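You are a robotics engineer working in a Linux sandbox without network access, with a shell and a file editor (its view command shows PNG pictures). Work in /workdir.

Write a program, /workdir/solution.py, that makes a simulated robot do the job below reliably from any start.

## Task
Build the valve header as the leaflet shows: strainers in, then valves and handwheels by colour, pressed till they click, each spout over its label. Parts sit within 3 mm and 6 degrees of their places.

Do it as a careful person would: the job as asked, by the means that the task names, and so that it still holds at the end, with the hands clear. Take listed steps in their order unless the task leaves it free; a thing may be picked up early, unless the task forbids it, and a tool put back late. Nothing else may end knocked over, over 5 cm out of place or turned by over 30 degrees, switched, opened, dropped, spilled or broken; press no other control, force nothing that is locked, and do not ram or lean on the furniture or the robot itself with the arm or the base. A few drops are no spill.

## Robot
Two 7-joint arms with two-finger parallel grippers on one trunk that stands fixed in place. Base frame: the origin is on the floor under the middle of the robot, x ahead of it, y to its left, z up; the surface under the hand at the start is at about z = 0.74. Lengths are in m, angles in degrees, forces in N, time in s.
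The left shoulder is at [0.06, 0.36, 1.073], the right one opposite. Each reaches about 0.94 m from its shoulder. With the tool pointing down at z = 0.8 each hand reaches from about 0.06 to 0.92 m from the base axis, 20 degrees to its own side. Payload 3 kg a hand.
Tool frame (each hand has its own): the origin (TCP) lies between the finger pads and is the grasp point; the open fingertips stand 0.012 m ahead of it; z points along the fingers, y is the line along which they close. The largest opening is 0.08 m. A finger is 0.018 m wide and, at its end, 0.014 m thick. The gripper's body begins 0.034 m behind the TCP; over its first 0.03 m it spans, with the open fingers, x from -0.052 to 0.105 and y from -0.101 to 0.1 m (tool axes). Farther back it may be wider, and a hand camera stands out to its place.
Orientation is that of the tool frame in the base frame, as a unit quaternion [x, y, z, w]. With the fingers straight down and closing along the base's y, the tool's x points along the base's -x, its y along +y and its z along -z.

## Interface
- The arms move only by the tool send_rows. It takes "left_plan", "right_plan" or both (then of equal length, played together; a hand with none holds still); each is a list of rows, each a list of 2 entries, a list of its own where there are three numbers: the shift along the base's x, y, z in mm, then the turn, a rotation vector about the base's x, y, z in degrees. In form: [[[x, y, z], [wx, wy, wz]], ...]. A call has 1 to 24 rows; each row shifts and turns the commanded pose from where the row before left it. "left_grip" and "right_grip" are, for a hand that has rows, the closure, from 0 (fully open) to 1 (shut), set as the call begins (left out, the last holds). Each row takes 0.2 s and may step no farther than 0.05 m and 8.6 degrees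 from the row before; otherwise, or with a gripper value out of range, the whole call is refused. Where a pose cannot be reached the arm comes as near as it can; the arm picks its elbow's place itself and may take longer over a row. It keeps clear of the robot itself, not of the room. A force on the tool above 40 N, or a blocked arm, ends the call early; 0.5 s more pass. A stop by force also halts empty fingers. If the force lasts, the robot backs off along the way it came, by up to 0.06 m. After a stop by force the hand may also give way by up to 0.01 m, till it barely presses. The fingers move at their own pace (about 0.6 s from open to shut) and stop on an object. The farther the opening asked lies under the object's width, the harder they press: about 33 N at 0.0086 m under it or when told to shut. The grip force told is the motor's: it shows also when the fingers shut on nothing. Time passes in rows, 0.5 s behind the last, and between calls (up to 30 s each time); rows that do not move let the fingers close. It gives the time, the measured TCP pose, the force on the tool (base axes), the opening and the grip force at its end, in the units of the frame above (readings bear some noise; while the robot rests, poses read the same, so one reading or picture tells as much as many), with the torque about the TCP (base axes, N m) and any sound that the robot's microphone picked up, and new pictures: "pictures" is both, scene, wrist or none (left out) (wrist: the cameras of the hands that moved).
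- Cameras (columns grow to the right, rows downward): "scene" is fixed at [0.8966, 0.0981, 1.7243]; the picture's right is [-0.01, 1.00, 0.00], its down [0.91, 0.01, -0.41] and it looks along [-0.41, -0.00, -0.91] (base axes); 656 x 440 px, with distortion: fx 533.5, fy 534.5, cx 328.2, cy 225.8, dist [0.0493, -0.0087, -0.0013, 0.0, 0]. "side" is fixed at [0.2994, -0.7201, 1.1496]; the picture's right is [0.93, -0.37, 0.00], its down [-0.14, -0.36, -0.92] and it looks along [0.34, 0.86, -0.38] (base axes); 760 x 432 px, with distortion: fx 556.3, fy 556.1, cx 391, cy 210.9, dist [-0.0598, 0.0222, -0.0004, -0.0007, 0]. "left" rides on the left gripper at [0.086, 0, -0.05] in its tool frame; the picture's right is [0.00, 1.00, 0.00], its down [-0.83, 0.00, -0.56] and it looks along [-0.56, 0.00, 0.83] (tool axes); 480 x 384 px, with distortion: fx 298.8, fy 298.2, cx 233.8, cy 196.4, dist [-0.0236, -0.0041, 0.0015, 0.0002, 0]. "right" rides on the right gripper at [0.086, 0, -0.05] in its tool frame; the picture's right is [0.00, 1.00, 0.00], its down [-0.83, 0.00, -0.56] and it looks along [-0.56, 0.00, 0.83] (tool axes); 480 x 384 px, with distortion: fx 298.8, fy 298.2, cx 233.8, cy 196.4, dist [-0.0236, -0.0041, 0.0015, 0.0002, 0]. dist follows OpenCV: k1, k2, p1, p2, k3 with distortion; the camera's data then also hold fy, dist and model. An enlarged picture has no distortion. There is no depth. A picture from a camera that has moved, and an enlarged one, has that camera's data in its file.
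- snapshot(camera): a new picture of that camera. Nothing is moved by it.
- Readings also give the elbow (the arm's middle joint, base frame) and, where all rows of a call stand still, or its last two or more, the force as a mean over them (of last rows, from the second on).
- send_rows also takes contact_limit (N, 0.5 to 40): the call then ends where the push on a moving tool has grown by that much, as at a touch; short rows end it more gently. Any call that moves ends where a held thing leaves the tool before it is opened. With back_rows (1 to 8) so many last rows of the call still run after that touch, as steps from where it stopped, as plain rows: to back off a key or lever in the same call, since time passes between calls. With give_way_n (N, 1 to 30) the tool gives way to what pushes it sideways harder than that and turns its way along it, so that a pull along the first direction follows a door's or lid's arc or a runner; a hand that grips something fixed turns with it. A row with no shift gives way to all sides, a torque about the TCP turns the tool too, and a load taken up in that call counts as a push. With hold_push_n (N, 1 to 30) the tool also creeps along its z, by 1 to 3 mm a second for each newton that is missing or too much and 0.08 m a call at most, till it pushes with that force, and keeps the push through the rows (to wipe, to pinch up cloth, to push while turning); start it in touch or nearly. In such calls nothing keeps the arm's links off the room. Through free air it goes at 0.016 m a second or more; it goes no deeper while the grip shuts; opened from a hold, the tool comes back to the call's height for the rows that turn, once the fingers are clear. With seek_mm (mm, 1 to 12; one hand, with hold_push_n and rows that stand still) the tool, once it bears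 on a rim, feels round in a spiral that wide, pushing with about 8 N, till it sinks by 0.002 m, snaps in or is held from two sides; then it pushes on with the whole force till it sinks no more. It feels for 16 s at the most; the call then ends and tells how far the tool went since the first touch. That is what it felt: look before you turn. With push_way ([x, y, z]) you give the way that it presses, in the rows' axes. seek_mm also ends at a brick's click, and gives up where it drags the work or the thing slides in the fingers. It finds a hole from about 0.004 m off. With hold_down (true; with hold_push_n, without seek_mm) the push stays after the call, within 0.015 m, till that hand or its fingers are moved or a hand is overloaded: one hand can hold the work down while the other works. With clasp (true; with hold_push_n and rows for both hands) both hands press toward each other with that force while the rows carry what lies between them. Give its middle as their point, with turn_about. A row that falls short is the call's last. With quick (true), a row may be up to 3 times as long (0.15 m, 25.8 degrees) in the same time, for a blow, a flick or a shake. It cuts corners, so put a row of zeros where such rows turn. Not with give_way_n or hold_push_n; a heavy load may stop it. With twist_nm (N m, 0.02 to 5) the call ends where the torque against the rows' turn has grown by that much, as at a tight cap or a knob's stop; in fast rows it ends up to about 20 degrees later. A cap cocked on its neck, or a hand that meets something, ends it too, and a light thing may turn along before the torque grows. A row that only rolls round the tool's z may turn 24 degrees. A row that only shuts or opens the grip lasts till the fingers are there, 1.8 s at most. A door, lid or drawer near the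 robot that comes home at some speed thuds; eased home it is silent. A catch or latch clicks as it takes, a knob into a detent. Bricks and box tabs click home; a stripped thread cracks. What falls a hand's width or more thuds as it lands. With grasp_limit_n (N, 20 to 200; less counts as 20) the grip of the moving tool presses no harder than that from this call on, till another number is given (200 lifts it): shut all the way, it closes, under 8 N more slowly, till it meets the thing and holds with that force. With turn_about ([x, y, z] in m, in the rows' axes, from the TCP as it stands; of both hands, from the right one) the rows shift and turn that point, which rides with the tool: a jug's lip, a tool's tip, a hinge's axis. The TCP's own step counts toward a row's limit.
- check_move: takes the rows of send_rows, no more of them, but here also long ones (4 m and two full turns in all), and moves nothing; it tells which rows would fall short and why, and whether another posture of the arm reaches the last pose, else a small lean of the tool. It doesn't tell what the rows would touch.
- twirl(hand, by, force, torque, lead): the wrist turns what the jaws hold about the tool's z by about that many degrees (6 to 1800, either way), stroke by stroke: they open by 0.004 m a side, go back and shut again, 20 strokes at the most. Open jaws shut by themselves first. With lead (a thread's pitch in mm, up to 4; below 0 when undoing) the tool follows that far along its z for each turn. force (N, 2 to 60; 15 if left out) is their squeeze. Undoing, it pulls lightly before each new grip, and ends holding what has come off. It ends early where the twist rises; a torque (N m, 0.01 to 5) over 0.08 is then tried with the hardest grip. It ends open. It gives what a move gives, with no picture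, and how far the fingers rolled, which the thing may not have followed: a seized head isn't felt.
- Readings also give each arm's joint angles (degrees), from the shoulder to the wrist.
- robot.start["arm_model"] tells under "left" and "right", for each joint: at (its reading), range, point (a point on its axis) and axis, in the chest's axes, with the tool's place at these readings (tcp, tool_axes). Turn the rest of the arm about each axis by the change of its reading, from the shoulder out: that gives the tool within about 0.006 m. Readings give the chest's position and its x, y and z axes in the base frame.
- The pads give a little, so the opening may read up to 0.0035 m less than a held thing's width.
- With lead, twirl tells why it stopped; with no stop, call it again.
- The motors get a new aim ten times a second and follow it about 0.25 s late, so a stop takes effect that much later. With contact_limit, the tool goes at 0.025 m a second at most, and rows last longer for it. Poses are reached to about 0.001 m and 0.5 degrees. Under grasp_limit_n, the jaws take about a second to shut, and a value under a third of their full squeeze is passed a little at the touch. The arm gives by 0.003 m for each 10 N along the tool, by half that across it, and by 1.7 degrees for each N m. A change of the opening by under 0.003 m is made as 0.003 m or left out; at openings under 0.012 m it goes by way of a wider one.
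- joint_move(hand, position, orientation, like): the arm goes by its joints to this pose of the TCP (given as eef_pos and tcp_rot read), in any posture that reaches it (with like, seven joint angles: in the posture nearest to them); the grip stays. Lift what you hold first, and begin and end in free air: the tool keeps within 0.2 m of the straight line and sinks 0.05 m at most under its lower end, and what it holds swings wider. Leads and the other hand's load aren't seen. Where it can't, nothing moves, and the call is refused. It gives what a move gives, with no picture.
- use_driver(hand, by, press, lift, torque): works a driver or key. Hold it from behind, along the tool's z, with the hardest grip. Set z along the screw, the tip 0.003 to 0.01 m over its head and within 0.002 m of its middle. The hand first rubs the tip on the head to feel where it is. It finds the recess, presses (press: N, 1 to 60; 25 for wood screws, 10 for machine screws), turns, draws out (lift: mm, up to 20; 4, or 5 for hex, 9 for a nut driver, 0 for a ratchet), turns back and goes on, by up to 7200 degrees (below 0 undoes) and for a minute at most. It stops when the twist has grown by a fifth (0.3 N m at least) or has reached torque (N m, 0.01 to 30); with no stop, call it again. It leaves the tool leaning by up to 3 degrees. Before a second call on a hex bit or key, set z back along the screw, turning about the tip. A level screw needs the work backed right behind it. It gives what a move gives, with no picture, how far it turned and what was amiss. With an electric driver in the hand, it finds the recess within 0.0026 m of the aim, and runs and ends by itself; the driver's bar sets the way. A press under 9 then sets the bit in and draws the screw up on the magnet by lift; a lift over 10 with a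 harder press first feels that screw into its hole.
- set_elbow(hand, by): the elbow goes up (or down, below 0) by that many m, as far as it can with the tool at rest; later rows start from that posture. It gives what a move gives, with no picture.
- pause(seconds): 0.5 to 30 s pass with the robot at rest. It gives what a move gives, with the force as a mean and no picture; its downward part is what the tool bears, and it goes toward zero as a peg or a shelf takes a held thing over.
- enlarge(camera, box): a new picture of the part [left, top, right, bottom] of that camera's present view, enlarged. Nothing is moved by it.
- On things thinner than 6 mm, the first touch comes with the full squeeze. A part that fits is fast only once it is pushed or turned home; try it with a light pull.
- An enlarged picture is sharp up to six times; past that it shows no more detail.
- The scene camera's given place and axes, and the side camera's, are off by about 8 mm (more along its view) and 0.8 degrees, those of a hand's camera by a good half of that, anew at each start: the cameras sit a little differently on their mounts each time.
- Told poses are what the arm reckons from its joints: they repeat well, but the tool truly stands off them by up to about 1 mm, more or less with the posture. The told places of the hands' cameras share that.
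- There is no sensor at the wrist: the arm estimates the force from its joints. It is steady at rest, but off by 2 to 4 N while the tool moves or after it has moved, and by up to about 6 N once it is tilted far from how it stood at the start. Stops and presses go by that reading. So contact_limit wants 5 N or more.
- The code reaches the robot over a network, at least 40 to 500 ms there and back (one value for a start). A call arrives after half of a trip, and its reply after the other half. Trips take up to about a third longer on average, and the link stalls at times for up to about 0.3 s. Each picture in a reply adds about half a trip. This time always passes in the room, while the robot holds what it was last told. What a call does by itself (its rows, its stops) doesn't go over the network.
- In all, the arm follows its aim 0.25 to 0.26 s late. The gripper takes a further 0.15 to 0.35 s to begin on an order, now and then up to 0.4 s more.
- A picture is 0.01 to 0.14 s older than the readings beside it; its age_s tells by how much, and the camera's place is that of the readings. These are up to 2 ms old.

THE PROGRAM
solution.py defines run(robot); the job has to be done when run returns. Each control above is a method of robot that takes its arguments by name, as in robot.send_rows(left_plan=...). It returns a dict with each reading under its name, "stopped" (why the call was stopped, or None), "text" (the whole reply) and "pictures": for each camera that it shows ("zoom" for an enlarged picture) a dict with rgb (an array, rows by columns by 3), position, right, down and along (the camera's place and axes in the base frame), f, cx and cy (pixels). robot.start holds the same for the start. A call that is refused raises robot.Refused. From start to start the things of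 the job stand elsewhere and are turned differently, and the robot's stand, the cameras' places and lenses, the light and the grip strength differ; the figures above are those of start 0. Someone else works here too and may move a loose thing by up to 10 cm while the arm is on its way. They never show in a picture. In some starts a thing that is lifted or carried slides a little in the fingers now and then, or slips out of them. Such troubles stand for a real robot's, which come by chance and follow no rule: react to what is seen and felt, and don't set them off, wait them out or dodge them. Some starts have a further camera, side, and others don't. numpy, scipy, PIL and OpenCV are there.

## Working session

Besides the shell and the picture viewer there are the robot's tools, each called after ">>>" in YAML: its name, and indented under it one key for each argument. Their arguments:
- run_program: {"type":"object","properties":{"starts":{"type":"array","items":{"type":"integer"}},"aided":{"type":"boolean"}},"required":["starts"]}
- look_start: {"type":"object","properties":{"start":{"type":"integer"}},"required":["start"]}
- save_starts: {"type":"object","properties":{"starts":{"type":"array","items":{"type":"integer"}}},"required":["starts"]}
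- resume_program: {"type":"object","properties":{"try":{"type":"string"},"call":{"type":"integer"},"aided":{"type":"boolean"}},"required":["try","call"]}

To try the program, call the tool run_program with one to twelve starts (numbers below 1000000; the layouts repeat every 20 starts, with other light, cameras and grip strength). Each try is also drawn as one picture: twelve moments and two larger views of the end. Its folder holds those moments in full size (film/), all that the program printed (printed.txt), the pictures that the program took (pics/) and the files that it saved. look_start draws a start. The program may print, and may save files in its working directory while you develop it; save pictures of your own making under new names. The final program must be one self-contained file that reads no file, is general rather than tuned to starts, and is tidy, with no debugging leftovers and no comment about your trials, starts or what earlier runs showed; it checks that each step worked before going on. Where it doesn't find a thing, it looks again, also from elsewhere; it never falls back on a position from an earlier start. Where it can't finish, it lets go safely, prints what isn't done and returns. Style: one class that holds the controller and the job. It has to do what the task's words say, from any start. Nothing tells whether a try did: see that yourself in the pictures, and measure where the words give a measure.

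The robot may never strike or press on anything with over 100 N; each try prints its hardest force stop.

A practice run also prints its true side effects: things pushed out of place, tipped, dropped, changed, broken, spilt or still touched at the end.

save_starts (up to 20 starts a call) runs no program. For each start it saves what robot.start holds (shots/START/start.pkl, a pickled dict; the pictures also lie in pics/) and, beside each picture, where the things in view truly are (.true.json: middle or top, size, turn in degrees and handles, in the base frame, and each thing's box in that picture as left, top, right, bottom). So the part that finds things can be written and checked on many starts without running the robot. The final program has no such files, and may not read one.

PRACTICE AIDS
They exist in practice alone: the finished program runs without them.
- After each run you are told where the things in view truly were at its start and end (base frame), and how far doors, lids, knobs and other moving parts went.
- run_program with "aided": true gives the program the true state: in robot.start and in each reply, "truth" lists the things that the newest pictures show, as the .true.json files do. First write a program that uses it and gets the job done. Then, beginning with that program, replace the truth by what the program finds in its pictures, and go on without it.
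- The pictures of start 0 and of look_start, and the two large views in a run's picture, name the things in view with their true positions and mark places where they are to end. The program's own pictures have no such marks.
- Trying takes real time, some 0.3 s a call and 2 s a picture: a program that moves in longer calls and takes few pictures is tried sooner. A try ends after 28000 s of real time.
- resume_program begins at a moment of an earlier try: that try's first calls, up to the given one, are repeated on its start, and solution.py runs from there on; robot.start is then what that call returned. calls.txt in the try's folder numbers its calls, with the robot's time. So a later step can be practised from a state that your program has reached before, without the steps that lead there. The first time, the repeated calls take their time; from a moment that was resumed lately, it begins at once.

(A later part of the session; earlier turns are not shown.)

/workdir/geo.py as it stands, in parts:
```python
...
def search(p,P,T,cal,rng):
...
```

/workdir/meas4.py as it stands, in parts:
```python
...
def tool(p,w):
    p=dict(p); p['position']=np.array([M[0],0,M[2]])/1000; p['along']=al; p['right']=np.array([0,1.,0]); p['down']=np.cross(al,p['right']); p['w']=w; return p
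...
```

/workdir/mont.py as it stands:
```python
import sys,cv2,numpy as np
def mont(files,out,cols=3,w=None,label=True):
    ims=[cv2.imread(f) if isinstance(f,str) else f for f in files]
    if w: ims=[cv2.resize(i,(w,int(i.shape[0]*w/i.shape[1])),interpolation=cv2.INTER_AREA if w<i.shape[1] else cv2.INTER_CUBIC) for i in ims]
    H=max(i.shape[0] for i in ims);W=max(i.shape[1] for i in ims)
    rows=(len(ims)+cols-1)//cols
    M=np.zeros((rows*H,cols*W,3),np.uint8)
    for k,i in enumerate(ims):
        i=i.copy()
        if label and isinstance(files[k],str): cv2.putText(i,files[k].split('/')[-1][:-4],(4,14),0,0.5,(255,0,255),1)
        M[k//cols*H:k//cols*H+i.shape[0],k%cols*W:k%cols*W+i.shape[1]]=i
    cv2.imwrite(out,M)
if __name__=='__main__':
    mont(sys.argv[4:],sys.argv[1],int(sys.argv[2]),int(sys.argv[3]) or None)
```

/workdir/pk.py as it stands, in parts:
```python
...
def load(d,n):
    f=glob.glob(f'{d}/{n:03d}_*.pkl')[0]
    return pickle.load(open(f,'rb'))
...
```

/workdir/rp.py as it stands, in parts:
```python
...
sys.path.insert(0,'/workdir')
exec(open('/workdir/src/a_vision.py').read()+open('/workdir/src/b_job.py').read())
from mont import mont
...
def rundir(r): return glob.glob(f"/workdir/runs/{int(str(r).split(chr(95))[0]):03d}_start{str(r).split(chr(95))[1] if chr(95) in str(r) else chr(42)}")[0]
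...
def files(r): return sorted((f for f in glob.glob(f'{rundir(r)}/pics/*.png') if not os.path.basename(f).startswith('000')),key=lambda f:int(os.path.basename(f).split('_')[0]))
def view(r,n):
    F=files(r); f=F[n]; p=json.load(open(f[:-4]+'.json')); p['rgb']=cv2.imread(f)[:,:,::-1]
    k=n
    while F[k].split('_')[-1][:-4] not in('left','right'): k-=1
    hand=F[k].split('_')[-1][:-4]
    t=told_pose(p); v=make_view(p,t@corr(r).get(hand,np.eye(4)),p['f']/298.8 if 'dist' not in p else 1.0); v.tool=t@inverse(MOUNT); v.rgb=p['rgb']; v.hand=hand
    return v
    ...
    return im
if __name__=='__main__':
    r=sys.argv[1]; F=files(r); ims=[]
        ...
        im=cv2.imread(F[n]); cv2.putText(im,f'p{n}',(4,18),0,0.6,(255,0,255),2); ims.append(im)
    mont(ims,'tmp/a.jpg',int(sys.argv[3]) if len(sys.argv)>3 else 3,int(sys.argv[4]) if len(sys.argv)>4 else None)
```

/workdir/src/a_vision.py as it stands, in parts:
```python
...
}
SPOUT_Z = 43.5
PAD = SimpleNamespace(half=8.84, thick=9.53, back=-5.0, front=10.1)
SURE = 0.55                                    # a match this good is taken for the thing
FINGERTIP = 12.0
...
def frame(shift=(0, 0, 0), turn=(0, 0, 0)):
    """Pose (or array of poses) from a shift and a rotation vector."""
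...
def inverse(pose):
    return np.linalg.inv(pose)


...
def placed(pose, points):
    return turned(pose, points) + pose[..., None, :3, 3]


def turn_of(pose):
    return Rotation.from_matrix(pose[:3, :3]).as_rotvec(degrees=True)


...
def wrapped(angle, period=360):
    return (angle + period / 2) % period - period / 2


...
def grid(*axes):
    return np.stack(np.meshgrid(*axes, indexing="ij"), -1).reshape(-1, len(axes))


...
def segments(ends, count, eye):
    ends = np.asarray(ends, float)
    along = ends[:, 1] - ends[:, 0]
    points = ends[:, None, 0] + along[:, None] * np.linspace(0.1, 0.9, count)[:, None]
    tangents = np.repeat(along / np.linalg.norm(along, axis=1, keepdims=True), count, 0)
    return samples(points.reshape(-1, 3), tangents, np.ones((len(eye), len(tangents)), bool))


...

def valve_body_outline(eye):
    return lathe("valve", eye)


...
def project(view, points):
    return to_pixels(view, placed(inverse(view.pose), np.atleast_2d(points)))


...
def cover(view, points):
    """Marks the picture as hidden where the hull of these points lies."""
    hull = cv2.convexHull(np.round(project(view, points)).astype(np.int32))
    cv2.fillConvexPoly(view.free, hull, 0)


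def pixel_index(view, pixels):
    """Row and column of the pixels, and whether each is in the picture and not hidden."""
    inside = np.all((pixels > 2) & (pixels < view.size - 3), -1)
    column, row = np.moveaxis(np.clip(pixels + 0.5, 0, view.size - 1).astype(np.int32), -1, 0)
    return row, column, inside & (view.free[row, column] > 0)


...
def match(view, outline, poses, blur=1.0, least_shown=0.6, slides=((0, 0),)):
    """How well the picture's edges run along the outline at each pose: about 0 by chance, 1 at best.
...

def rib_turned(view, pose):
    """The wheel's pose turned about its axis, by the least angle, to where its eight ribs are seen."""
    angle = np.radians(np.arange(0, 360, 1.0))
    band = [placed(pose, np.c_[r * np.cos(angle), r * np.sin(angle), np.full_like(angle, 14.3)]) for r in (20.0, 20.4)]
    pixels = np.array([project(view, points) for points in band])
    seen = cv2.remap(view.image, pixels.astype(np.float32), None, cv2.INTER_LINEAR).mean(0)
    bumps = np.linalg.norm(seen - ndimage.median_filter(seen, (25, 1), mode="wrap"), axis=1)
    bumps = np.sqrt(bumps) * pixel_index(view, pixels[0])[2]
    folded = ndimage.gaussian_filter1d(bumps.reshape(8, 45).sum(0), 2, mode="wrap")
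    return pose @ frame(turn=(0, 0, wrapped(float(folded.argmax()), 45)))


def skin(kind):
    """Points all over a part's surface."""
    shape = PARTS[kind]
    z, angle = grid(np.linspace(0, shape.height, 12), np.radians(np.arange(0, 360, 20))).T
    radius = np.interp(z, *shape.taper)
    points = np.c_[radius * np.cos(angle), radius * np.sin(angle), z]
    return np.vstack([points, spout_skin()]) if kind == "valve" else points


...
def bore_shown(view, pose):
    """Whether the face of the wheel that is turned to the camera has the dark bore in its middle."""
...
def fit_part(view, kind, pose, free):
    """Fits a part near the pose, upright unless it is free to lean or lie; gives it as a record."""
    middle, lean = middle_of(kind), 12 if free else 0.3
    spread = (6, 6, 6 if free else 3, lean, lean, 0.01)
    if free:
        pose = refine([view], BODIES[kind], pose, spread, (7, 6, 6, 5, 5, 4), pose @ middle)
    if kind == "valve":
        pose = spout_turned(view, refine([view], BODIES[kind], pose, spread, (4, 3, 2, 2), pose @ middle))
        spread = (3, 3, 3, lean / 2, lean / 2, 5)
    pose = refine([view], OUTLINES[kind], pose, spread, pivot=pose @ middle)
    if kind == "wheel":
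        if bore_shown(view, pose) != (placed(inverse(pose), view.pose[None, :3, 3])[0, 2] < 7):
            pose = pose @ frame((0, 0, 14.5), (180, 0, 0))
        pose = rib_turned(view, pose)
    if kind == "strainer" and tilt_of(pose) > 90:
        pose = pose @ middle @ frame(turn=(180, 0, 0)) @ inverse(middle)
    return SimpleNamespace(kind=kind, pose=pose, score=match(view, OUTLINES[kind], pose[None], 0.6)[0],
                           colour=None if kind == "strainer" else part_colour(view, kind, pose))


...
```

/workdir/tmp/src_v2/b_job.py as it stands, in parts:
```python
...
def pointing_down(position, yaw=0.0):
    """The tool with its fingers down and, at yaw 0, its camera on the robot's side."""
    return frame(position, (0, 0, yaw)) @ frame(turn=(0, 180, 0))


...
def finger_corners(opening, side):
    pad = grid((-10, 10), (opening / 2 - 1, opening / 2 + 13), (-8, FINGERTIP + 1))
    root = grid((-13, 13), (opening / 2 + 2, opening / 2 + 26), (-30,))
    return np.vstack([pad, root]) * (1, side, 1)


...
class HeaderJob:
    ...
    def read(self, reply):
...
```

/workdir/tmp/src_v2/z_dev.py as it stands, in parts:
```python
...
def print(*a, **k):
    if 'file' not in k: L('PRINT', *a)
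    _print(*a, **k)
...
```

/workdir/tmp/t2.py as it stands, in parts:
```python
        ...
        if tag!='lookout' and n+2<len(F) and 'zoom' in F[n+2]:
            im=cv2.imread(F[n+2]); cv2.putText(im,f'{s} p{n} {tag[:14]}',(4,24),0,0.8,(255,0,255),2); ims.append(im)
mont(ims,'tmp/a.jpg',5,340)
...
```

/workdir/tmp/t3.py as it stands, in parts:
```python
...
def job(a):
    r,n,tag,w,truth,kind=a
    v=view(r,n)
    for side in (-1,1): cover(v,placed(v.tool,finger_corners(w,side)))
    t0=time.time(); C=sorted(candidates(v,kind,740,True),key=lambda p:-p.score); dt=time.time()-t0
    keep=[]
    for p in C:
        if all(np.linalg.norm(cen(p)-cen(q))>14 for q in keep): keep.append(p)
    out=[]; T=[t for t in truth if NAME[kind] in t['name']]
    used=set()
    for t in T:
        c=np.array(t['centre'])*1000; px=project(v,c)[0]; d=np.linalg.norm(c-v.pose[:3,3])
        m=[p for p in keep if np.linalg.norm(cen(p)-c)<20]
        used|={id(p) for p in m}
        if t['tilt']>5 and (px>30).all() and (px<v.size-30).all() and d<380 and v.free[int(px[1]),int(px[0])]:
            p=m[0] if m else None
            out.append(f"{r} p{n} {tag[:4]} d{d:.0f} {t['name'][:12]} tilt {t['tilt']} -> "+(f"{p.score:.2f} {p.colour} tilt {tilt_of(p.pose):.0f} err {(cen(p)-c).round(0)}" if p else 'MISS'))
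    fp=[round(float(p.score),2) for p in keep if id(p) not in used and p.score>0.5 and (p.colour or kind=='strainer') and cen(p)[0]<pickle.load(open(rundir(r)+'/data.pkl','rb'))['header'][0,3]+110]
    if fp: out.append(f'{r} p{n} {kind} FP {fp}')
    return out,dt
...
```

```bash
cd /workdir && OMP_NUM_THREADS=1 timeout 550 python3 tmp/t3.py strainer,wheel 2>&1 | cut -c1-110 | tail -120
```

```text
15_5 p57 look d283 mesh straine tilt 90 -> MISS
15_5 p57 strainer FP [0.6]
15_5 p57 look d231 green handwh tilt 24 -> 0.79 green tilt 24 err [ 1.  0. -1.]
15_5 p58 look d305 mesh straine tilt 90 -> 0.34 None tilt 54 err [1. 2. 8.]
15_5 p58 wheel FP [0.7, 0.52]
15_5 p59 strainer FP [0.51]
15_5 p59 wheel FP [0.52]
15_5 p60 look d346 mesh straine tilt 90 -> MISS
15_5 p60 strainer FP [0.67]
15_5 p60 look d312 yellow handw tilt 34 -> 0.76 yellow tilt 33 err [ 3. -0.  0.]
15_5 p60 look d287 green handwh tilt 24 -> 0.64 green tilt 39 err [-5. -2.  4.]
15_5 p60 wheel FP [0.56]
15_5 p61 look d365 mesh straine tilt 90 -> MISS
15_5 p61 strainer FP [0.6]
15_5 p61 look d355 yellow handw tilt 34 -> 0.75 None tilt 31 err [8. 3. 1.]
15_5 p61 look d291 green handwh tilt 24 -> 0.75 green tilt 24 err [ 1. -0. -1.]
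15_5 p61 wheel FP [0.5]
15_5 p62 strainer FP [0.52]
15_5 p63 strainer FP [0.55]
15_5 p64 mesh d185 mesh straine tilt 90 -> MISS
15_5 p67 mesh d180 mesh straine tilt 90 -> 0.45 None tilt 90 err [ 1. -0. -1.]
15_5 p67 mesh d348 mesh straine tilt 90 -> MISS
15_5 p67 strainer FP [0.74]
15_5 p68 mesh d211 mesh straine tilt 90 -> MISS
15_5 p71 mesh d206 mesh straine tilt 90 -> MISS
15_5 p71 strainer FP [0.54]
15_5 p76 yell d178 yellow handw tilt 34 -> 0.88 yellow tilt 34 err [ 1. -0.  1.]
15_5 p76 yell d175 green handwh tilt 24 -> 0.78 green tilt 21 err [-0.  0. -0.]
15_5 p79 yell d173 yellow handw tilt 34 -> 0.84 yellow tilt 31 err [ 0.  1. -2.]
15_5 p79 yell d201 green handwh tilt 24 -> 0.69 green tilt 25 err [ 0.  1. -0.]
15_5 p79 wheel FP [0.52]
15_5 p80 gree d218 yellow handw tilt 34 -> 0.78 yellow tilt 34 err [ 1. -0.  1.]
15_5 p80 gree d178 green handwh tilt 24 -> 0.78 green tilt 25 err [ 0.  1. -0.]
15_5 p83 gree d187 yellow handw tilt 34 -> 0.89 yellow tilt 33 err [ 1. -1.  1.]
15_5 p83 gree d174 green handwh tilt 24 -> 0.74 green tilt 33 err [ 2.  1. -0.]
15_7 p51 look d262 mesh straine tilt 69 -> MISS
15_7 p51 strainer FP [0.77]
15_7 p51 look d243 yellow handw tilt 24 -> 0.74 yellow tilt 40 err [ 3. -1.  1.]
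15_7 p52 look d275 mesh straine tilt 69 -> MISS
15_7 p52 strainer FP [0.62]
15_7 p52 look d253 yellow handw tilt 24 -> 0.88 yellow tilt 24 err [0. 0. 1.]
15_7 p53 strainer FP [0.56]
15_7 p55 look d359 mesh straine tilt 69 -> 0.16 None tilt 45 err [ 8. 12. -5.]
15_7 p55 look d323 yellow handw tilt 24 -> 0.81 yellow tilt 24 err [ 0.  0. -0.]
15_7 p56 look d368 mesh straine tilt 69 -> 0.42 None tilt 58 err [ 6. 13.  2.]
15_7 p56 strainer FP [0.72]
15_7 p56 look d331 yellow handw tilt 24 -> 0.84 yellow tilt 24 err [-2.  2.  2.]
15_7 p56 look d223 green handwh tilt 86 -> 0.55 None tilt 5 err [-0.  5. -6.]
15_7 p56 wheel FP [0.69]
15_7 p57 strainer FP [0.51]
15_7 p59 mesh d181 mesh straine tilt 69 -> MISS
15_7 p59 strainer FP [0.53]
15_7 p62 mesh d176 mesh straine tilt 69 -> MISS
15_7 p62 strainer FP [0.57]
15_7 p67 yell d180 yellow handw tilt 24 -> 0.84 yellow tilt 24 err [ 0. -0.  1.]
15_7 p67 wheel FP [0.59]
15_7 p70 yell d175 yellow handw tilt 24 -> 0.85 yellow tilt 33 err [2. 0. 0.]
15_7 p70 wheel FP [0.55]
15_7 p71 gree d323 yellow handw tilt 24 -> 0.82 yellow tilt 24 err [ 2. -0. -1.]
15_7 p71 gree d181 green handwh tilt 86 -> 0.62 None tilt 92 err [-5. -1.  6.]
15_7 p71 wheel FP [0.74, 0.65, 0.65]
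15_7 p74 gree d177 green handwh tilt 86 -> 0.73 green tilt 86 err [0. 1. 0.]
15_7 p74 wheel FP [0.79]
15_9 p60 look d285 mesh straine tilt 90 -> 0.42 None tilt 66 err [-7. -4.  9.]
15_9 p60 look d230 blue handwhe tilt 86 -> 0.52 None tilt 87 err [-1.  2.  2.]
15_9 p60 look d255 green handwh tilt 180 -> 0.78 green tilt 178 err [-0.  1. -1.]
15_9 p61 look d288 mesh straine tilt 90 -> MISS
15_9 p61 look d272 mesh straine tilt 90 -> MISS
15_9 p61 strainer FP [0.51]
15_9 p61 look d250 green handwh tilt 180 -> 0.74 green tilt 179 err [-0. -0. -1.]
15_9 p62 look d318 mesh straine tilt 90 -> MISS
15_9 p62 strainer FP [0.62, 0.54]
15_9 p63 wheel FP [0.7, 0.69]
15_9 p64 strainer FP [0.67, 0.56]
15_9 p64 look d289 blue handwhe tilt 86 -> 0.73 blue tilt 87 err [-1.  0. -0.]
15_9 p64 look d324 green handwh tilt 180 -> 0.72 green tilt 31 err [-4. -2.  3.]
15_9 p64 wheel FP [0.54]
15_9 p65 look d376 mesh straine tilt 90 -> 0.44 None tilt 56 err [-1. 11.  9.]
15_9 p65 look d321 green handwh tilt 180 -> 0.81 green tilt 180 err [ 0. -0. -1.]
15_9 p66 strainer FP [0.57]
15_9 p67 wheel FP [0.64]
15_9 p68 mesh d193 mesh straine tilt 90 -> 0.63 None tilt 66 err [-1. -1.  7.]
15_9 p71 mesh d189 mesh straine tilt 90 -> 0.53 None tilt 63 err [-1. -5.  6.]
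15_9 p71 mesh d276 mesh straine tilt 90 -> 0.38 None tilt 60 err [-6. -5. 10.]
15_9 p71 strainer FP [0.68]
15_9 p72 mesh d193 mesh straine tilt 90 -> MISS
15_9 p72 strainer FP [0.56]
15_9 p75 mesh d188 mesh straine tilt 90 -> MISS
15_9 p75 strainer FP [0.65]
15_9 p80 blue d179 blue handwhe tilt 86 -> 0.70 blue tilt 86 err [-1.  0. -1.]
15_9 p83 blue d175 blue handwhe tilt 86 -> 0.63 blue tilt 86 err [-1. -1. -0.]
15_9 p88 gree d193 green handwh tilt 180 -> 0.76 green tilt 179 err [-0.  0. -1.]
15_9 p91 gree d190 green handwh tilt 180 -> 0.77 green tilt 179 err [-1. -1. -2.]
15_12 p52 look d266 mesh straine tilt 90 -> 0.49 None tilt 70 err [ 0.  3. -1.]
15_12 p52 look d323 mesh straine tilt 90 -> MISS
15_12 p52 look d231 blue handwhe tilt 180 -> 0.85 blue tilt 174 err [ 1. -0. -2.]
15_12 p53 look d299 mesh straine tilt 90 -> 0.49 None tilt 64 err [-8. 11. 10.]
15_12 p53 look d271 mesh straine tilt 90 -> MISS
15_12 p53 strainer FP [0.6]
15_12 p56 look d365 mesh straine tilt 90 -> MISS
15_12 p56 look d298 blue handwhe tilt 180 -> 0.82 blue tilt 179 err [-1.  1.  2.]
15_12 p56 wheel FP [0.6, 0.58]
15_12 p57 look d374 mesh straine tilt 90 -> MISS
15_12 p57 strainer FP [0.58]
15_12 p57 wheel FP [0.56, 0.52]
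15_12 p58 wheel FP [0.56, 0.5]
15_12 p59 strainer FP [0.59]
15_12 p60 mesh d188 mesh straine tilt 90 -> MISS
15_12 p60 mesh d229 mesh straine tilt 90 -> 0.36 None tilt 86 err [-6. -5.  6.]
15_12 p60 strainer FP [0.53]
15_12 p63 mesh d184 mesh straine tilt 90 -> 0.52 None tilt 69 err [ 0. -4. -4.]
15_12 p63 mesh d260 mesh straine tilt 90 -> 0.38 None tilt 59 err [-4. -1. 13.]
15_12 p63 strainer FP [0.71, 0.56]
15_12 p64 mesh d193 mesh straine tilt 90 -> MISS
15_12 p64 strainer FP [0.71]
15_12 p67 mesh d190 mesh straine tilt 90 -> 0.51 None tilt 62 err [-3. -4.  6.]
15_12 p67 strainer FP [0.64]
15_12 p68 blue d189 blue handwhe tilt 180 -> 0.79 blue tilt 150 err [-1.  1.  4.]
15_12 p71 blue d185 blue handwhe tilt 180 -> 0.78 blue tilt 35 err [-2. -2.  6.]
3.4391963720321654
```

```bash
cd /workdir && cat > tmp/t4.py <<'E'
exec(open('rp.py').read().split("if __name__")[0])
import pickle
ims=[]
for s in (0,3,5,7,9,12):
    r=f'15_{s}'; D=pickle.load(open(rundir(r)+'/data.pkl','rb'))
    for n,tag,h,w,tr in D['data']:
        if 'strainer' in tag:
            v=view(r,n)
            T=[t for t in D['truth'] if 'strainer' in t['name'] and t['tilt']>5]
            t=min(T,key=lambda t:np.linalg.norm(np.array(t['centre'][:2])*1000-v.tool[:2,3]))
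            px=project(v,np.array(t['centre'])*1000)[0].astype(int)
            c=np.ascontiguousarray(v.rgb[max(px[1]-50,0):px[1]+50,max(px[0]-60,0):px[0]+60,::-1]); c=cv2.resize(c,(240,200),interpolation=cv2.INTER_CUBIC)
            cv2.putText(c,f'{s} p{n}',(2,14),0,0.45,(255,0,255),1); ims.append(c)
mont(ims,'tmp/a.jpg',6)
E
python3 tmp/t4.py
```

```text
(no output)
```

View /workdir/tmp/a.jpg

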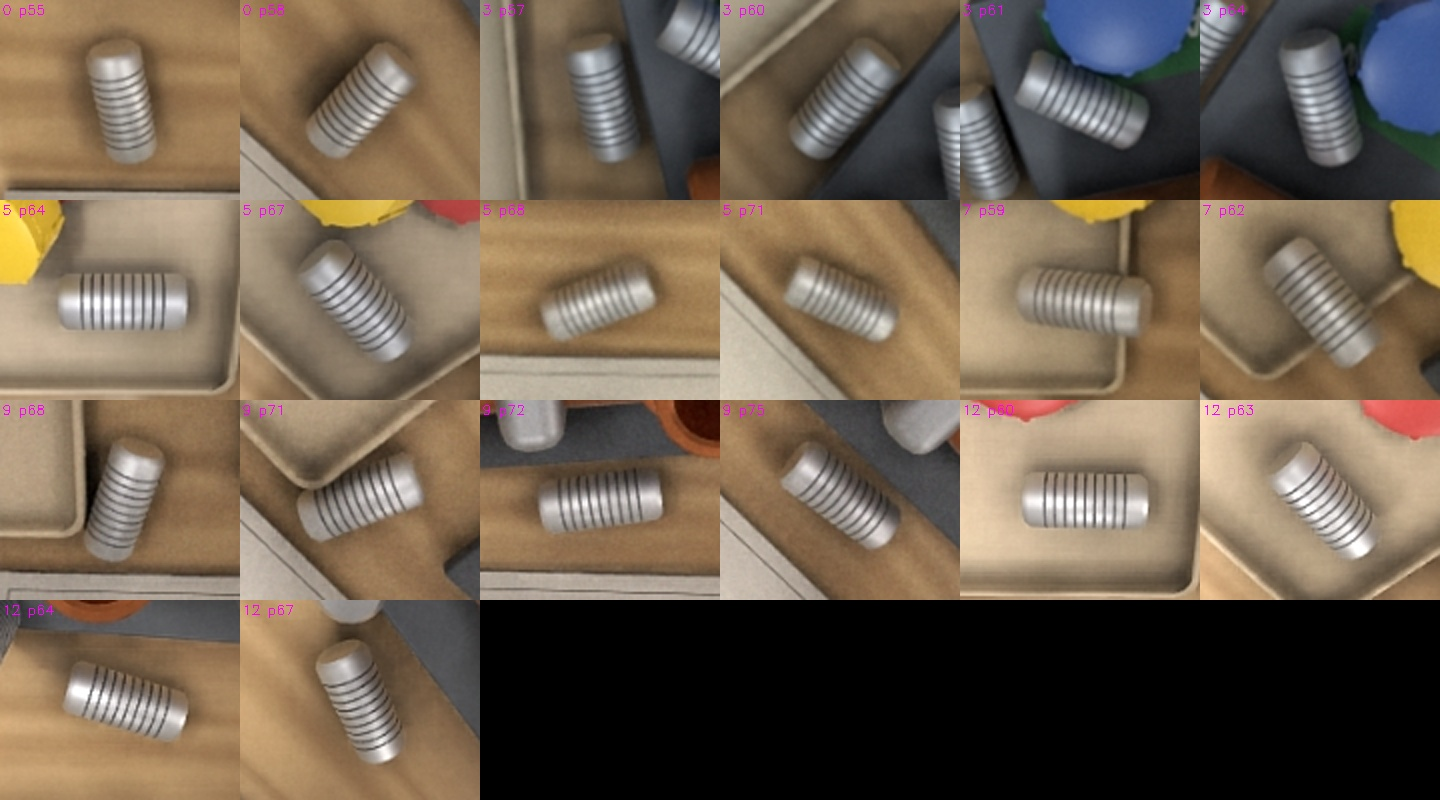

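```bash
cd /workdir && python3 - <<'E'
import re,glob,numpy as np
S={}
for f in glob.glob('runs/01[237]_start*/log.txt'):
    L=open(f).read().split('\n')
    for i,l in enumerate(L):
        m=re.search(r'MOUNTED (\w+) (\d) ([\d.-]+) (\S+) (\S+) (\S+) r (\S+) (\S+) (\S+)',l)
        if m and (i+1>=len(L) or 'install' in L[i+1] or 'HOME' not in L[i+1] and ' r 4 ' not in L[i+1] and 'header' in L[i-1] and 'HELD' not in L[i-3] and 'HELD' not in L[i-4]): S.setdefault(m[1],[]).append([float(x) for x in m.groups()[2:]])
        m=re.search(r'(HELD|AGAIN) (\w+) (?:\w+ )?([\d.]+) ',l)
        if m: S.setdefault(m[1]+m[2],[]).append([float(m[3])])
np.set_printoptions(suppress=True,precision=2)
for k,v in S.items(): v=np.array(v); print(k,len(v),'min',v.min(0),'med',np.median(v,0),'max',v.max(0))
T=open('layouts.txt').read().split('---')[1:]
for t in T:
    g=lambda n:(eval(re.search(n+r' (\[.*?\])',t)[1]),float(re.search(n+r' \[.*?\] \[.*?\] (\S+)',t)[1]))
    try:
        (h,hy),(l,ly)=g('copper header'),g('header leaflet'); print(int((l[0]-h[0]-0.02)*1000),int((l[1]-h[1])*1000),ly+90,end=' | ')
    except Exception as e: pass
E
cat > tmp/t5.py <<'E'
exec(open('rp.py').read().split("if __name__")[0])
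for r in ('17_23','17_22','13_12','17_39'):
    L=open(rundir(r)+'/log.txt').read().split('\n'); out=[]
    for l in L:
        m=re.match(r'\[\d+ p(\d+)\]\s+HELD wheel \S+ was .* now (\S+) (\S+) (\S+) r (\S+) (\S+) (\S+)',l)
        if m:
            x=[float(a) for a in m.groups()[1:]]; v=view(r,int(m[1]))
            pose=v.tool@inverse(pointing_down((0,0,0)))@frame(x[:3],x[3:])
            a=turn_of(inverse(pose)@rib_turned(v,pose))[2]
            for side in (-1,1): cover(v,placed(v.tool,finger_corners(38,side)))
            out.append((int(m[1]),round(a),round(turn_of(inverse(pose)@rib_turned(v,pose))[2]),int(bore_shown(v,pose))))
    print(r,out)
E
python3 tmp/t5.py
```

```text
AGAINstrainer 247 min [0.55] med [0.7] max [0.9]
HELDstrainer 215 min [0.63] med [0.79] max [0.88]
strainer 92 min [ 0.45 -0.5  -0.3  49.7  -1.3  -1.1   0.  ] med [ 0.53  0.    0.   50.2   0.   -0.3   0.  ] max [ 0.57  0.4   0.4  51.1   1.4   0.3   0.  ]
AGAINvalve 196 min [0.67] med [0.76] max [0.85]
HELDvalve 180 min [0.72] med [0.81] max [0.9]
valve 85 min [ 0.75 -0.3  -0.3  48.4  -0.6  -0.3  -0.3 ] med [ 0.84 -0.1   0.   48.9   0.    0.1   0.  ] max [ 0.89  0.3   0.3  49.3   0.3   0.4   0.2 ]
AGAINwheel 206 min [0.64] med [0.81] max [0.89]
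HELDwheel 189 min [0.59] med [0.72] max [0.83]
wheel 84 min [  0.36  -0.4   -1.1  108.7   -0.8   -1.    -0.  ] med [  0.84   0.3    0.   109.05   0.     0.     0.  ] max [  0.9   0.7   0.6 109.7   0.6   0.3  -0. ]
211 17 -1.0 | 192 -44 -2.0 | 198 -13 -2.0 | 197 8 -1.0 | 209 24 -1.0 | 205 -20 -1.0 | 215 -6 0.0 | 182 -41 0.0 | 189 -24 1.0 | 210 18 2.0 | 217 -10 0.0 | 194 8 0.0 | 196 11 0.0 | 197 5 -1.0 | 17_23 [(100, -12, -2, 0), (102, -13, -2, 0), (108, 5, 4, 0), (110, -13, -10, 0), (116, -12, -11, 0), (118, -5, -5, 0), (124, -8, -7, 0), (126, -8, -8, 0)]
17_22 [(91, 3, -1, 0), (93, 3, -1, 0), (99, 3, 6, 0), (101, 2, 3, 0), (107, 12, -9, 0), (109, -9, -10, 0), (115, -8, -10, 0), (117, -8, -11, 0)]
13_12 [(93, 0, 1, 0), (95, -2, -2, 0), (101, -2, -2, 0), (103, -7, -4, 0), (109, 3, 3, 0), (111, -2, -3, 0), (117, 11, 9, 0), (119, 13, 14, 0)]
17_39 [(97, -13, -3, 1), (99, 5, -3, 1), (105, 5, 3, 0), (107, 5, 4, 0), (119, 1, 0, 0), (121, 5, 1, 0), (127, 3, 2, 0), (131, 1, 0, 0), (133, 0, -1, 0)]
```

```bash
cd /workdir && cat > tmp/t6.py <<'E'
exec(open('rp.py').read().split("if __name__")[0])
ims=[]
for r,ns in (('17_23',(102,110,118,126)),('17_39',(99,107,121,133)),('17_22',(93,101,109,117))):
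    F=files(r)
    for n in ns:
        im=cv2.imread(F[n]); cv2.putText(im,f'{r} p{n}',(4,18),0,0.6,(255,0,255),2); ims.append(im)
mont(ims,'tmp/a.jpg',4,360)
E
python3 tmp/t6.py; for r in 23 22 39 38; do grep -A1 -E "r 1 .* w 3[78]\.|r 2[0-9] .* w 3[78]\." runs/017_start$r/log.txt | grep -oE " w 3[78]\.[0-9]" | tr -d '\n'; echo; done
```

```text
 w 38.1 w 38.1 w 38.1 w 38.1 w 38.4 w 38.4 w 37.8
 w 38.2 w 38.2 w 38.2 w 38.2
 w 38.3 w 38.3 w 38.3 w 38.3 w 38.2 w 38.2 w 38.2 w 38.3 w 38.3 w 38.3
 w 38.4 w 38.4 w 38.4 w 38.4 w 38.4 w 38.4 w 38.4 w 38.4 w 38.4 w 38.4
```

View /workdir/tmp/a.jpg

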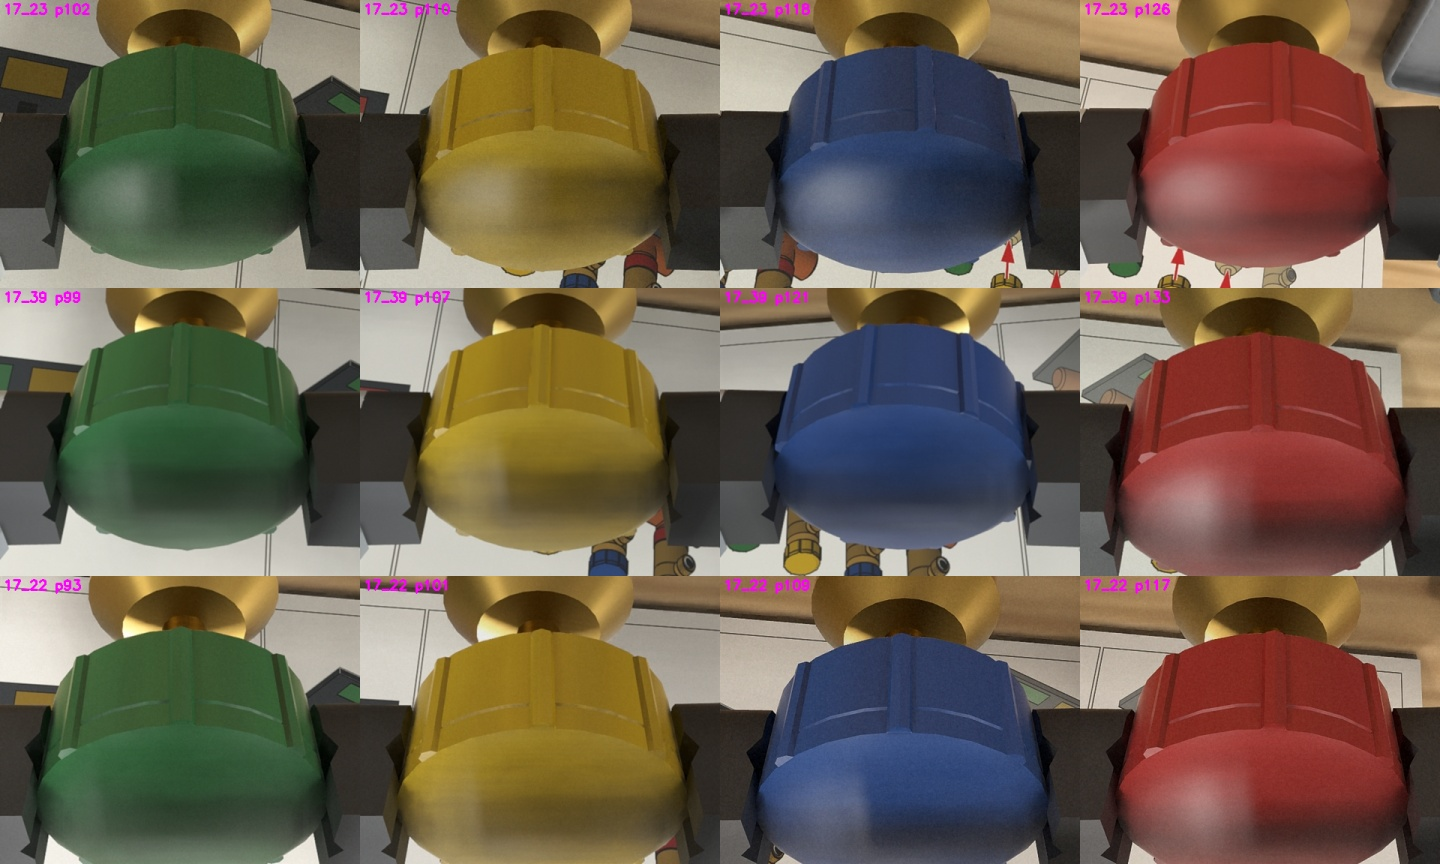

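```bash
cd /workdir && python3 - <<'E'
s=open('src/a_vision.py').read()
a=s.index('def rib_turned'); b=s.index('def skin(')
s=s[:a]+'''def rib_turned(view, pose):
    """The wheel's pose turned about its axis, by the least angle, to where its ribs are seen."""
    poses = pose @ frame(turn=np.outer(np.arange(-22, 23, 0.5), (0, 0, 1)))
    return poses[match(view, ribs_outline, poses, 1.5, 0.1).argmax()]


'''+s[b:]
s=s.replace('''def valve_body_outline(eye):''','''def ribs_outline(eye):
    angles = np.radians(grid(range(0, 360, 45), (-RIB_HALF, RIB_HALF)).sum(1))
    out = segments([[(20 * np.cos(a), 20 * np.sin(a), z) for z in (0, 14)] for a in angles], 12, eye)
    out[..., 6] = (out[..., :2] * eye[:, None, :2]).sum(-1) > 11 * np.linalg.norm(eye[:, None, :2], axis=-1)
    return out


def valve_body_outline(eye):''')
s=s.replace('SPOUT_Z = 43.5\n','SPOUT_Z = 43.5\nRIB_HALF = 3.6                                 # half the angle that each of a wheel\'s eight ribs takes up\n')
s=s.replace('''            pose = pose @ frame((0, 0, 14.5), (180, 0, 0))
        pose = rib_turned(view, pose)
''','''            pose = pose @ frame((0, 0, 14.5), (180, 0, 0))
''')
open('src/a_vision.py','w').write(s)
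E
cat > tmp/t5.py <<'E'
exec(open('rp.py').read().split("if __name__")[0])
for r in ('17_23','17_22','13_12','17_39','17_24','17_30'):
    L=open(rundir(r)+'/log.txt').read().split('\n'); out=[]
    for l in L:
        m=re.match(r'\[\d+ p(\d+)\]\s+HELD wheel \S+ was .* now (\S+) (\S+) (\S+) r (\S+) (\S+) (\S+)',l)
        if m:
            x=[float(a) for a in m.groups()[1:]]; v=view(r,int(m[1]))
            pose=v.tool@inverse(pointing_down((0,0,0)))@frame(x[:3],x[3:]); o=[]
            for RIB_HALF in (3,3.6,4.2):
                p=rib_turned(v,pose); o.append(f"{turn_of(inverse(pose)@p)[2]:.0f}/{match(v,ribs_outline,p[None],1.5,0.1)[0]:.2f}")
            out.append(f"p{m[1]} "+' '.join(o))
    print(r,' | '.join(out))
E
python3 tmp/t5.py
```

```text
17_23 p100 4/0.46 3/0.42 5/0.43 | p102 4/0.44 6/0.43 6/0.44 | p108 4/0.48 6/0.43 6/0.43 | p110 4/0.43 3/0.40 6/0.40 | p116 -6/0.39 -7/0.37 -7/0.35 | p118 -6/0.40 -7/0.40 -6/0.37 | p124 -9/0.59 -9/0.62 -10/0.58 | p126 -9/0.59 -9/0.59 -10/0.57
17_22 p91 3/0.49 2/0.52 2/0.54 | p93 4/0.46 2/0.50 2/0.52 | p99 2/0.56 1/0.63 1/0.59 | p101 3/0.48 1/0.51 1/0.52 | p107 -2/0.42 -2/0.41 -2/0.35 | p109 -2/0.41 -1/0.44 -2/0.40 | p115 -6/0.45 -6/0.43 -7/0.41 | p117 -7/0.42 -6/0.41 -8/0.40
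13_12 p93 -4/0.57 -3/0.60 -3/0.64 | p95 -4/0.57 -3/0.61 -3/0.64 | p101 -7/0.61 -7/0.66 -7/0.64 | p103 -7/0.58 -7/0.63 -7/0.61 | p109 -3/0.61 -2/0.65 -2/0.68 | p111 -3/0.56 -2/0.64 -2/0.64 | p117 10/0.43 10/0.42 11/0.35 | p119 10/0.42 10/0.44 10/0.34
17_39 p97 5/0.49 4/0.51 4/0.49 | p99 7/0.49 7/0.49 3/0.46 | p105 1/0.50 7/0.50 4/0.51 | p107 1/0.57 7/0.54 3/0.53 | p119 3/0.47 3/0.44 3/0.44 | p121 3/0.52 3/0.51 4/0.50 | p127 6/0.50 3/0.50 3/0.51 | p131 -1/0.43 -1/0.45 -2/0.40 | p133 -1/0.46 -1/0.45 -2/0.43
17_24 p106 1/0.50 1/0.48 1/0.38 | p108 1/0.51 1/0.51 1/0.43 | p114 0/0.53 0/0.54 0/0.48 | p116 0/0.46 0/0.49 0/0.43 | p122 0/0.55 0/0.55 0/0.47 | p126 -3/0.57 -2/0.60 -2/0.59 | p128 -2/0.54 -2/0.59 -2/0.57 | p134 1/0.48 1/0.48 1/0.40 | p138 -3/0.54 -2/0.58 -2/0.57 | p140 -2/0.55 -1/0.60 -1/0.58
17_30 p96 0/0.51 1/0.57 2/0.63 | p98 2/0.48 1/0.51 1/0.59 | p104 4/0.57 2/0.63 1/0.71 | p106 2/0.59 1/0.67 1/0.70 | p112 -1/0.50 -0/0.55 0/0.65 | p114 3/0.49 0/0.55 1/0.58 | p120 1/0.51 2/0.59 2/0.65 | p124 -1/0.60 -1/0.59 -1/0.55 | p126 -0/0.59 -0/0.61 -0/0.56
```

```bash
cd /workdir && python3 - <<'E'
s=open('src/a_vision.py').read()
a=s.index('def rib_turned'); b=s.index('def skin(')
s=s[:a]+'''def rib_turned(view, pose):
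    """The wheel's pose turned about its axis, by the least angle, to where its eight ribs are seen."""
    eye = placed(inverse(pose), view.pose[None, :3, 3])[0]
    angles = np.arctan2(eye[1], eye[0]) + np.radians(np.arange(-56, 56.1, 0.5))
    angle, z = grid(angles, np.arange(2, 10.1, 0.5)).T
    pixels = project(view, placed(pose, np.c_[19.8 * np.cos(angle), 19.8 * np.sin(angle), z]))
    flank = cv2.remap(view.image, pixels.reshape(len(angles), -1, 2).astype(np.float32), None, cv2.INTER_LINEAR)
    steps = np.linalg.norm(np.gradient(np.log(flank.mean(1) + 10), axis=0), axis=1)
    steps = np.sqrt(np.maximum(steps - np.median(steps), 0))
    return pose @ frame(turn=(0, 0, np.angle(steps @ np.exp(8j * angles), deg=True) / 8))


'''+s[b:]
a=s.index('def ribs_outline'); b=s.index('def valve_body_outline')
s=s[:a]+s[b:]
import re
s=re.sub(r'RIB_HALF = .*\n','',s)
open('src/a_vision.py','w').write(s)
E
cat > tmp/t5.py <<'E'
exec(open('rp.py').read().split("if __name__")[0])
for r in ('17_23','17_22','13_12','17_39','17_24','17_30','17_38','17_21','17_32'):
    L=open(rundir(r)+'/log.txt').read().split('\n'); out=[]
    for l in L:
        m=re.match(r'\[\d+ p(\d+)\]\s+HELD wheel \S+ was .* now (\S+) (\S+) (\S+) r (\S+) (\S+) (\S+)',l)
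        if m:
            x=[float(a) for a in m.groups()[1:]]; v=view(r,int(m[1]))
            pose=v.tool@inverse(pointing_down((0,0,0)))@frame(x[:3],x[3:])
            out.append(f"{turn_of(inverse(pose)@rib_turned(v,pose))[2]:.1f}")
        if 'MOUNTED wheel' in l: out.append('|')
    print(r,' '.join(out))
E
python3 tmp/t5.py
```

```text
17_23 3.1 3.1 | 2.3 2.6 | -4.9 -4.5 | -7.3 -6.9 |
17_22 3.2 3.0 | 1.4 1.6 | -2.6 -2.4 | -4.3 -3.7 |
13_12 -3.5 -3.7 | -5.8 -5.5 | -2.2 -2.3 | 5.4 6.1 |
17_39 2.2 2.0 | 1.0 1.1 | -1.1 2.2 | 1.4 -1.5 -0.9 |
17_24 -0.2 -0.1 | 0.3 0.1 | 0.1 -3.4 -3.0 | 0.7 -2.8 -2.6 |
17_30 1.4 1.4 | 1.2 1.5 | 0.9 1.5 | 2.8 -0.8 0.0 |
17_38 0.2 0.4 | 0.3 -0.2 | -0.3 0.6 | 0.9 0.5 |
17_21 1.5 1.2 | 1.8 1.6 | 2.0 1.8 | -1.9 -1.7 |
17_32 0.7 0.4 | 1.0 0.3 | 1.3 0.8 | -0.1 -0.1 |
```

```bash
cd /workdir && cat > tmp/t6.py <<'E'
exec(open('rp.py').read().split("if __name__")[0])
rows=[]
for r in ('17_23','17_22','13_12','17_39','17_24'):
    L=open(rundir(r)+'/log.txt').read().split('\n'); ims=[]
    for l in L:
        m=re.match(r'\[\d+ p(\d+)\]\s+HELD wheel \S+ was .* now (\S+) (\S+) (\S+) r (\S+) (\S+) (\S+)',l)
        if m: mm=m
        if 'MOUNTED wheel' in l:
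            m=mm; x=[float(a) for a in m.groups()[1:]]; v=view(r,int(m[1]))
            pose=v.tool@inverse(pointing_down((0,0,0)))@frame(x[:3],x[3:])
            angles=np.radians(180+np.arange(-70,70.1,0.4)); angle,z=grid(angles,np.arange(17,-2,-0.2)).T
            px=project(v,placed(pose,np.c_[19.8*np.cos(angle),19.8*np.sin(angle),z])).reshape(len(angles),-1,2).transpose(1,0,2)
            f=cv2.remap(v.image,px.astype(np.float32),None,cv2.INTER_LINEAR); f=np.log(f.sum(2)+10); f=f-cv2.GaussianBlur(f,(0,0),12); f=np.clip(128+f*500,0,255).astype(np.uint8)
            f=cv2.cvtColor(f,cv2.COLOR_GRAY2BGR)
            for a in (-45,0,45): f[:10,int((a+70)/0.4)]=(0,0,255)
            ims.append(f)
    rows.append(np.hstack(ims))
cv2.imwrite('tmp/a.jpg',np.vstack(rows))
E
python3 tmp/t6.py
```

```text
(no output)
```

View /workdir/tmp/a.jpg

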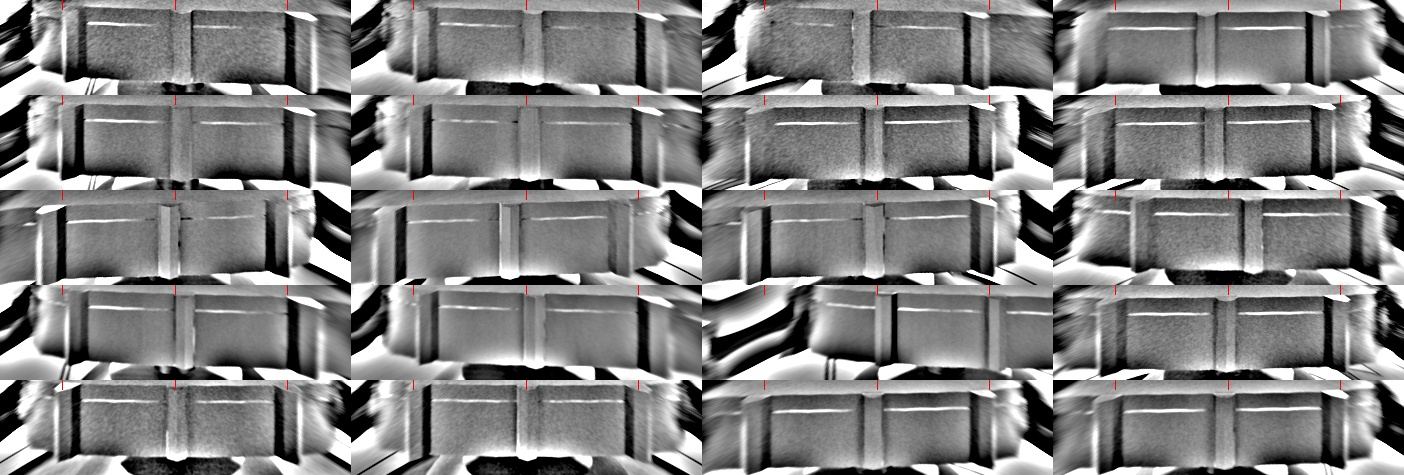

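```bash
cd /workdir && sed -i "s|v.tool=t@inverse(MOUNT)|v.tool=t@inverse(__import__('pickle').load(open(rundir(r)+'/mounts.pkl','rb'))[hand] if os.path.exists(rundir(r)+'/mounts.pkl') else MOUNT)|" rp.py && python3 tmp/t5.py; ls runs/013_start12
```

```text
17_23 -0.5 -0.1 | -0.9 -0.2 | -7.2 -6.5 | -6.4 -6.2 |
17_22 0.3 0.2 | -1.5 -0.9 | -0.8 -0.8 | -3.4 -3.7 |
13_12 -0.1 -0.4 | -4.1 -3.8 | 0.8 0.9 | 5.4 6.5 |
17_39 0.6 0.6 | 0.1 -0.1 | -4.5 -2.6 | -0.3 -0.1 -0.1 |
17_24 -0.1 -0.1 | -0.4 -0.8 | -0.2 -1.4 -0.9 | -0.1 -0.9 -0.6 |
17_30 -0.2 -0.3 | -0.3 0.2 | -1.0 -0.2 | 0.9 -0.6 0.3 |
17_38 -0.5 -0.1 | -0.1 -0.7 | -0.6 0.1 | 0.8 0.2 |
17_21 -0.4 -0.4 | -0.0 -0.1 | 0.3 -0.0 | 0.4 0.7 |
17_32 -0.2 -0.4 | 0.4 -0.2 | 0.2 -0.3 | -0.7 -0.5 |
calls.txt
film
film.png
log.txt
mounts.pkl
pics
printed.txt
solution.py
```

```bash
cd /workdir && python3 - <<'E'
s=open('src/a_vision.py').read()
a=s.index('def rib_turned'); b=s.index('def skin(')
s=s[:a]+'''def rib_turned(view, pose):
    """The wheel's pose turned about its axis, by the least angle, to where its eight ribs are seen."""
    x, y, _ = placed(inverse(pose), view.pose[None, :3, 3])[0]
    rib = bearing = np.degrees(np.arctan2(y, x))
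    for window in (56, 13, 13):
        angles = np.radians(rib + np.arange(-window, window + 0.1, 0.5))
        angle, z = grid(angles, np.arange(2, 10.1, 0.5)).T
        pixels = project(view, placed(pose, np.c_[20.3 * np.cos(angle), 20.3 * np.sin(angle), z]))
        flank = cv2.remap(view.image, pixels.reshape(len(angles), -1, 2).astype(np.float32), None, cv2.INTER_LINEAR)
        steps = np.linalg.norm(np.gradient(np.log(flank.mean(1) + 10), axis=0), axis=1)
        steps = np.sqrt(np.maximum(steps - np.median(steps), 0))
        rib = bearing + wrapped(np.angle(steps @ np.exp(8j * angles), deg=True) / 8 - bearing, 45)
    return pose @ frame(turn=(0, 0, wrapped(rib, 45)))


'''+s[b:]
open('src/a_vision.py','w').write(s)
E
python3 tmp/t5.py
```

```text
17_23 0.3 1.5 | 0.4 1.5 | -7.6 -6.8 | -8.4 -8.2 |
17_22 0.0 -0.8 | -1.2 -2.0 | -0.6 -0.1 | -4.2 -3.9 |
13_12 -0.0 -0.5 | -5.4 -4.9 | 0.1 -0.2 | 7.9 8.4 |
17_39 -1.5 0.6 | -2.1 -1.7 | -3.9 -2.9 | -2.7 0.3 0.6 |
17_24 -0.9 0.4 | -1.8 -2.0 | -2.3 -1.6 -0.7 | 0.5 -0.9 -0.5 |
17_30 0.4 0.3 | -0.2 -0.4 | -1.2 -0.7 | 1.8 -0.5 -0.5 |
17_38 -1.7 -0.3 | -1.3 -1.3 | -0.3 0.1 | 0.6 -0.1 |
17_21 -1.1 -1.6 | -0.2 0.5 | -0.2 -0.7 | -0.2 -0.2 |
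17_32 0.8 -1.2 | -0.2 -1.4 | 0.6 1.4 | -1.0 -1.1 |
```

```bash
cd /workdir && cat > tmp/t7.py <<'E'
exec(open('rp.py').read().split("if __name__")[0])
import pickle
def ratio(view,pose):
    angle = np.radians(np.arange(0, 360, 30)); sh=[]
    for radius in (2, 8):
        points = np.c_[radius * np.cos(angle), radius * np.sin(angle), np.full_like(angle, 14.5)]
        row, column, _ = pixel_index(view, project(view, placed(pose, points)))
        sh.append(view.image[row, column].max(1))
    return np.median(sh[0])/np.median(sh[1]), np.median(sh[0])/np.percentile(sh[1],10)
R=[];ims=[]
for d in sorted(glob.glob('runs/01[237]_start*')):
    r=f"{int(d[5:8])}_{d.split('start')[1]}"
    for l in open(d+'/log.txt'):
        m=re.match(r'\[\d+ p(\d+)\]\s+AGAIN wheel \S+ \S+ (\S+) (\S+) (\S+) r',l)
        if m:
            v=view(r,int(m[1])); p=frame([float(a) for a in m.groups()[1:]]); R.append(ratio(v,p))
R=np.array(R); print(len(R),np.sort(R[:,0])[:8],np.sort(R[:,1])[:8])
for s,ns in ((9,(60,61,64,65,88,91)),(12,(52,56,68,71))):
    r=f'15_{s}'; D=pickle.load(open(rundir(r)+'/data.pkl','rb'))
    t=[t for t in D['truth'] if t['tilt']==180][0]
    for n in ns:
        v=view(r,n); p=frame(np.array(t['centre'])*1000-(0,0,6)); print(r,n,np.round(ratio(v,p),2))
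        px=project(v,np.array(t['centre'])*1000)[0].astype(int)
        c=np.ascontiguousarray(v.rgb[max(px[1]-50,0):px[1]+50,max(px[0]-60,0):px[0]+60,::-1]); ims.append(cv2.resize(c,(240,200),interpolation=cv2.INTER_CUBIC))
mont(ims,'tmp/a.jpg',5)
E
python3 tmp/t7.py
```

```text
206 [0.47 0.94 0.97 0.98 0.98 0.98 0.98 0.99] [1.   1.01 1.01 1.02 1.02 1.02 1.02 1.02]
15_9 60 [0.23 0.24]
15_9 61 [0.25 0.25]
15_9 64 [0.15 0.15]
15_9 65 [0.25 0.25]
15_9 88 [0.23 0.24]
15_9 91 [0.2 0.2]
15_12 52 [0.31 0.31]
15_12 56 [0.21 0.22]
15_12 68 [0.23 0.24]
15_12 71 [0.21 0.22]
```

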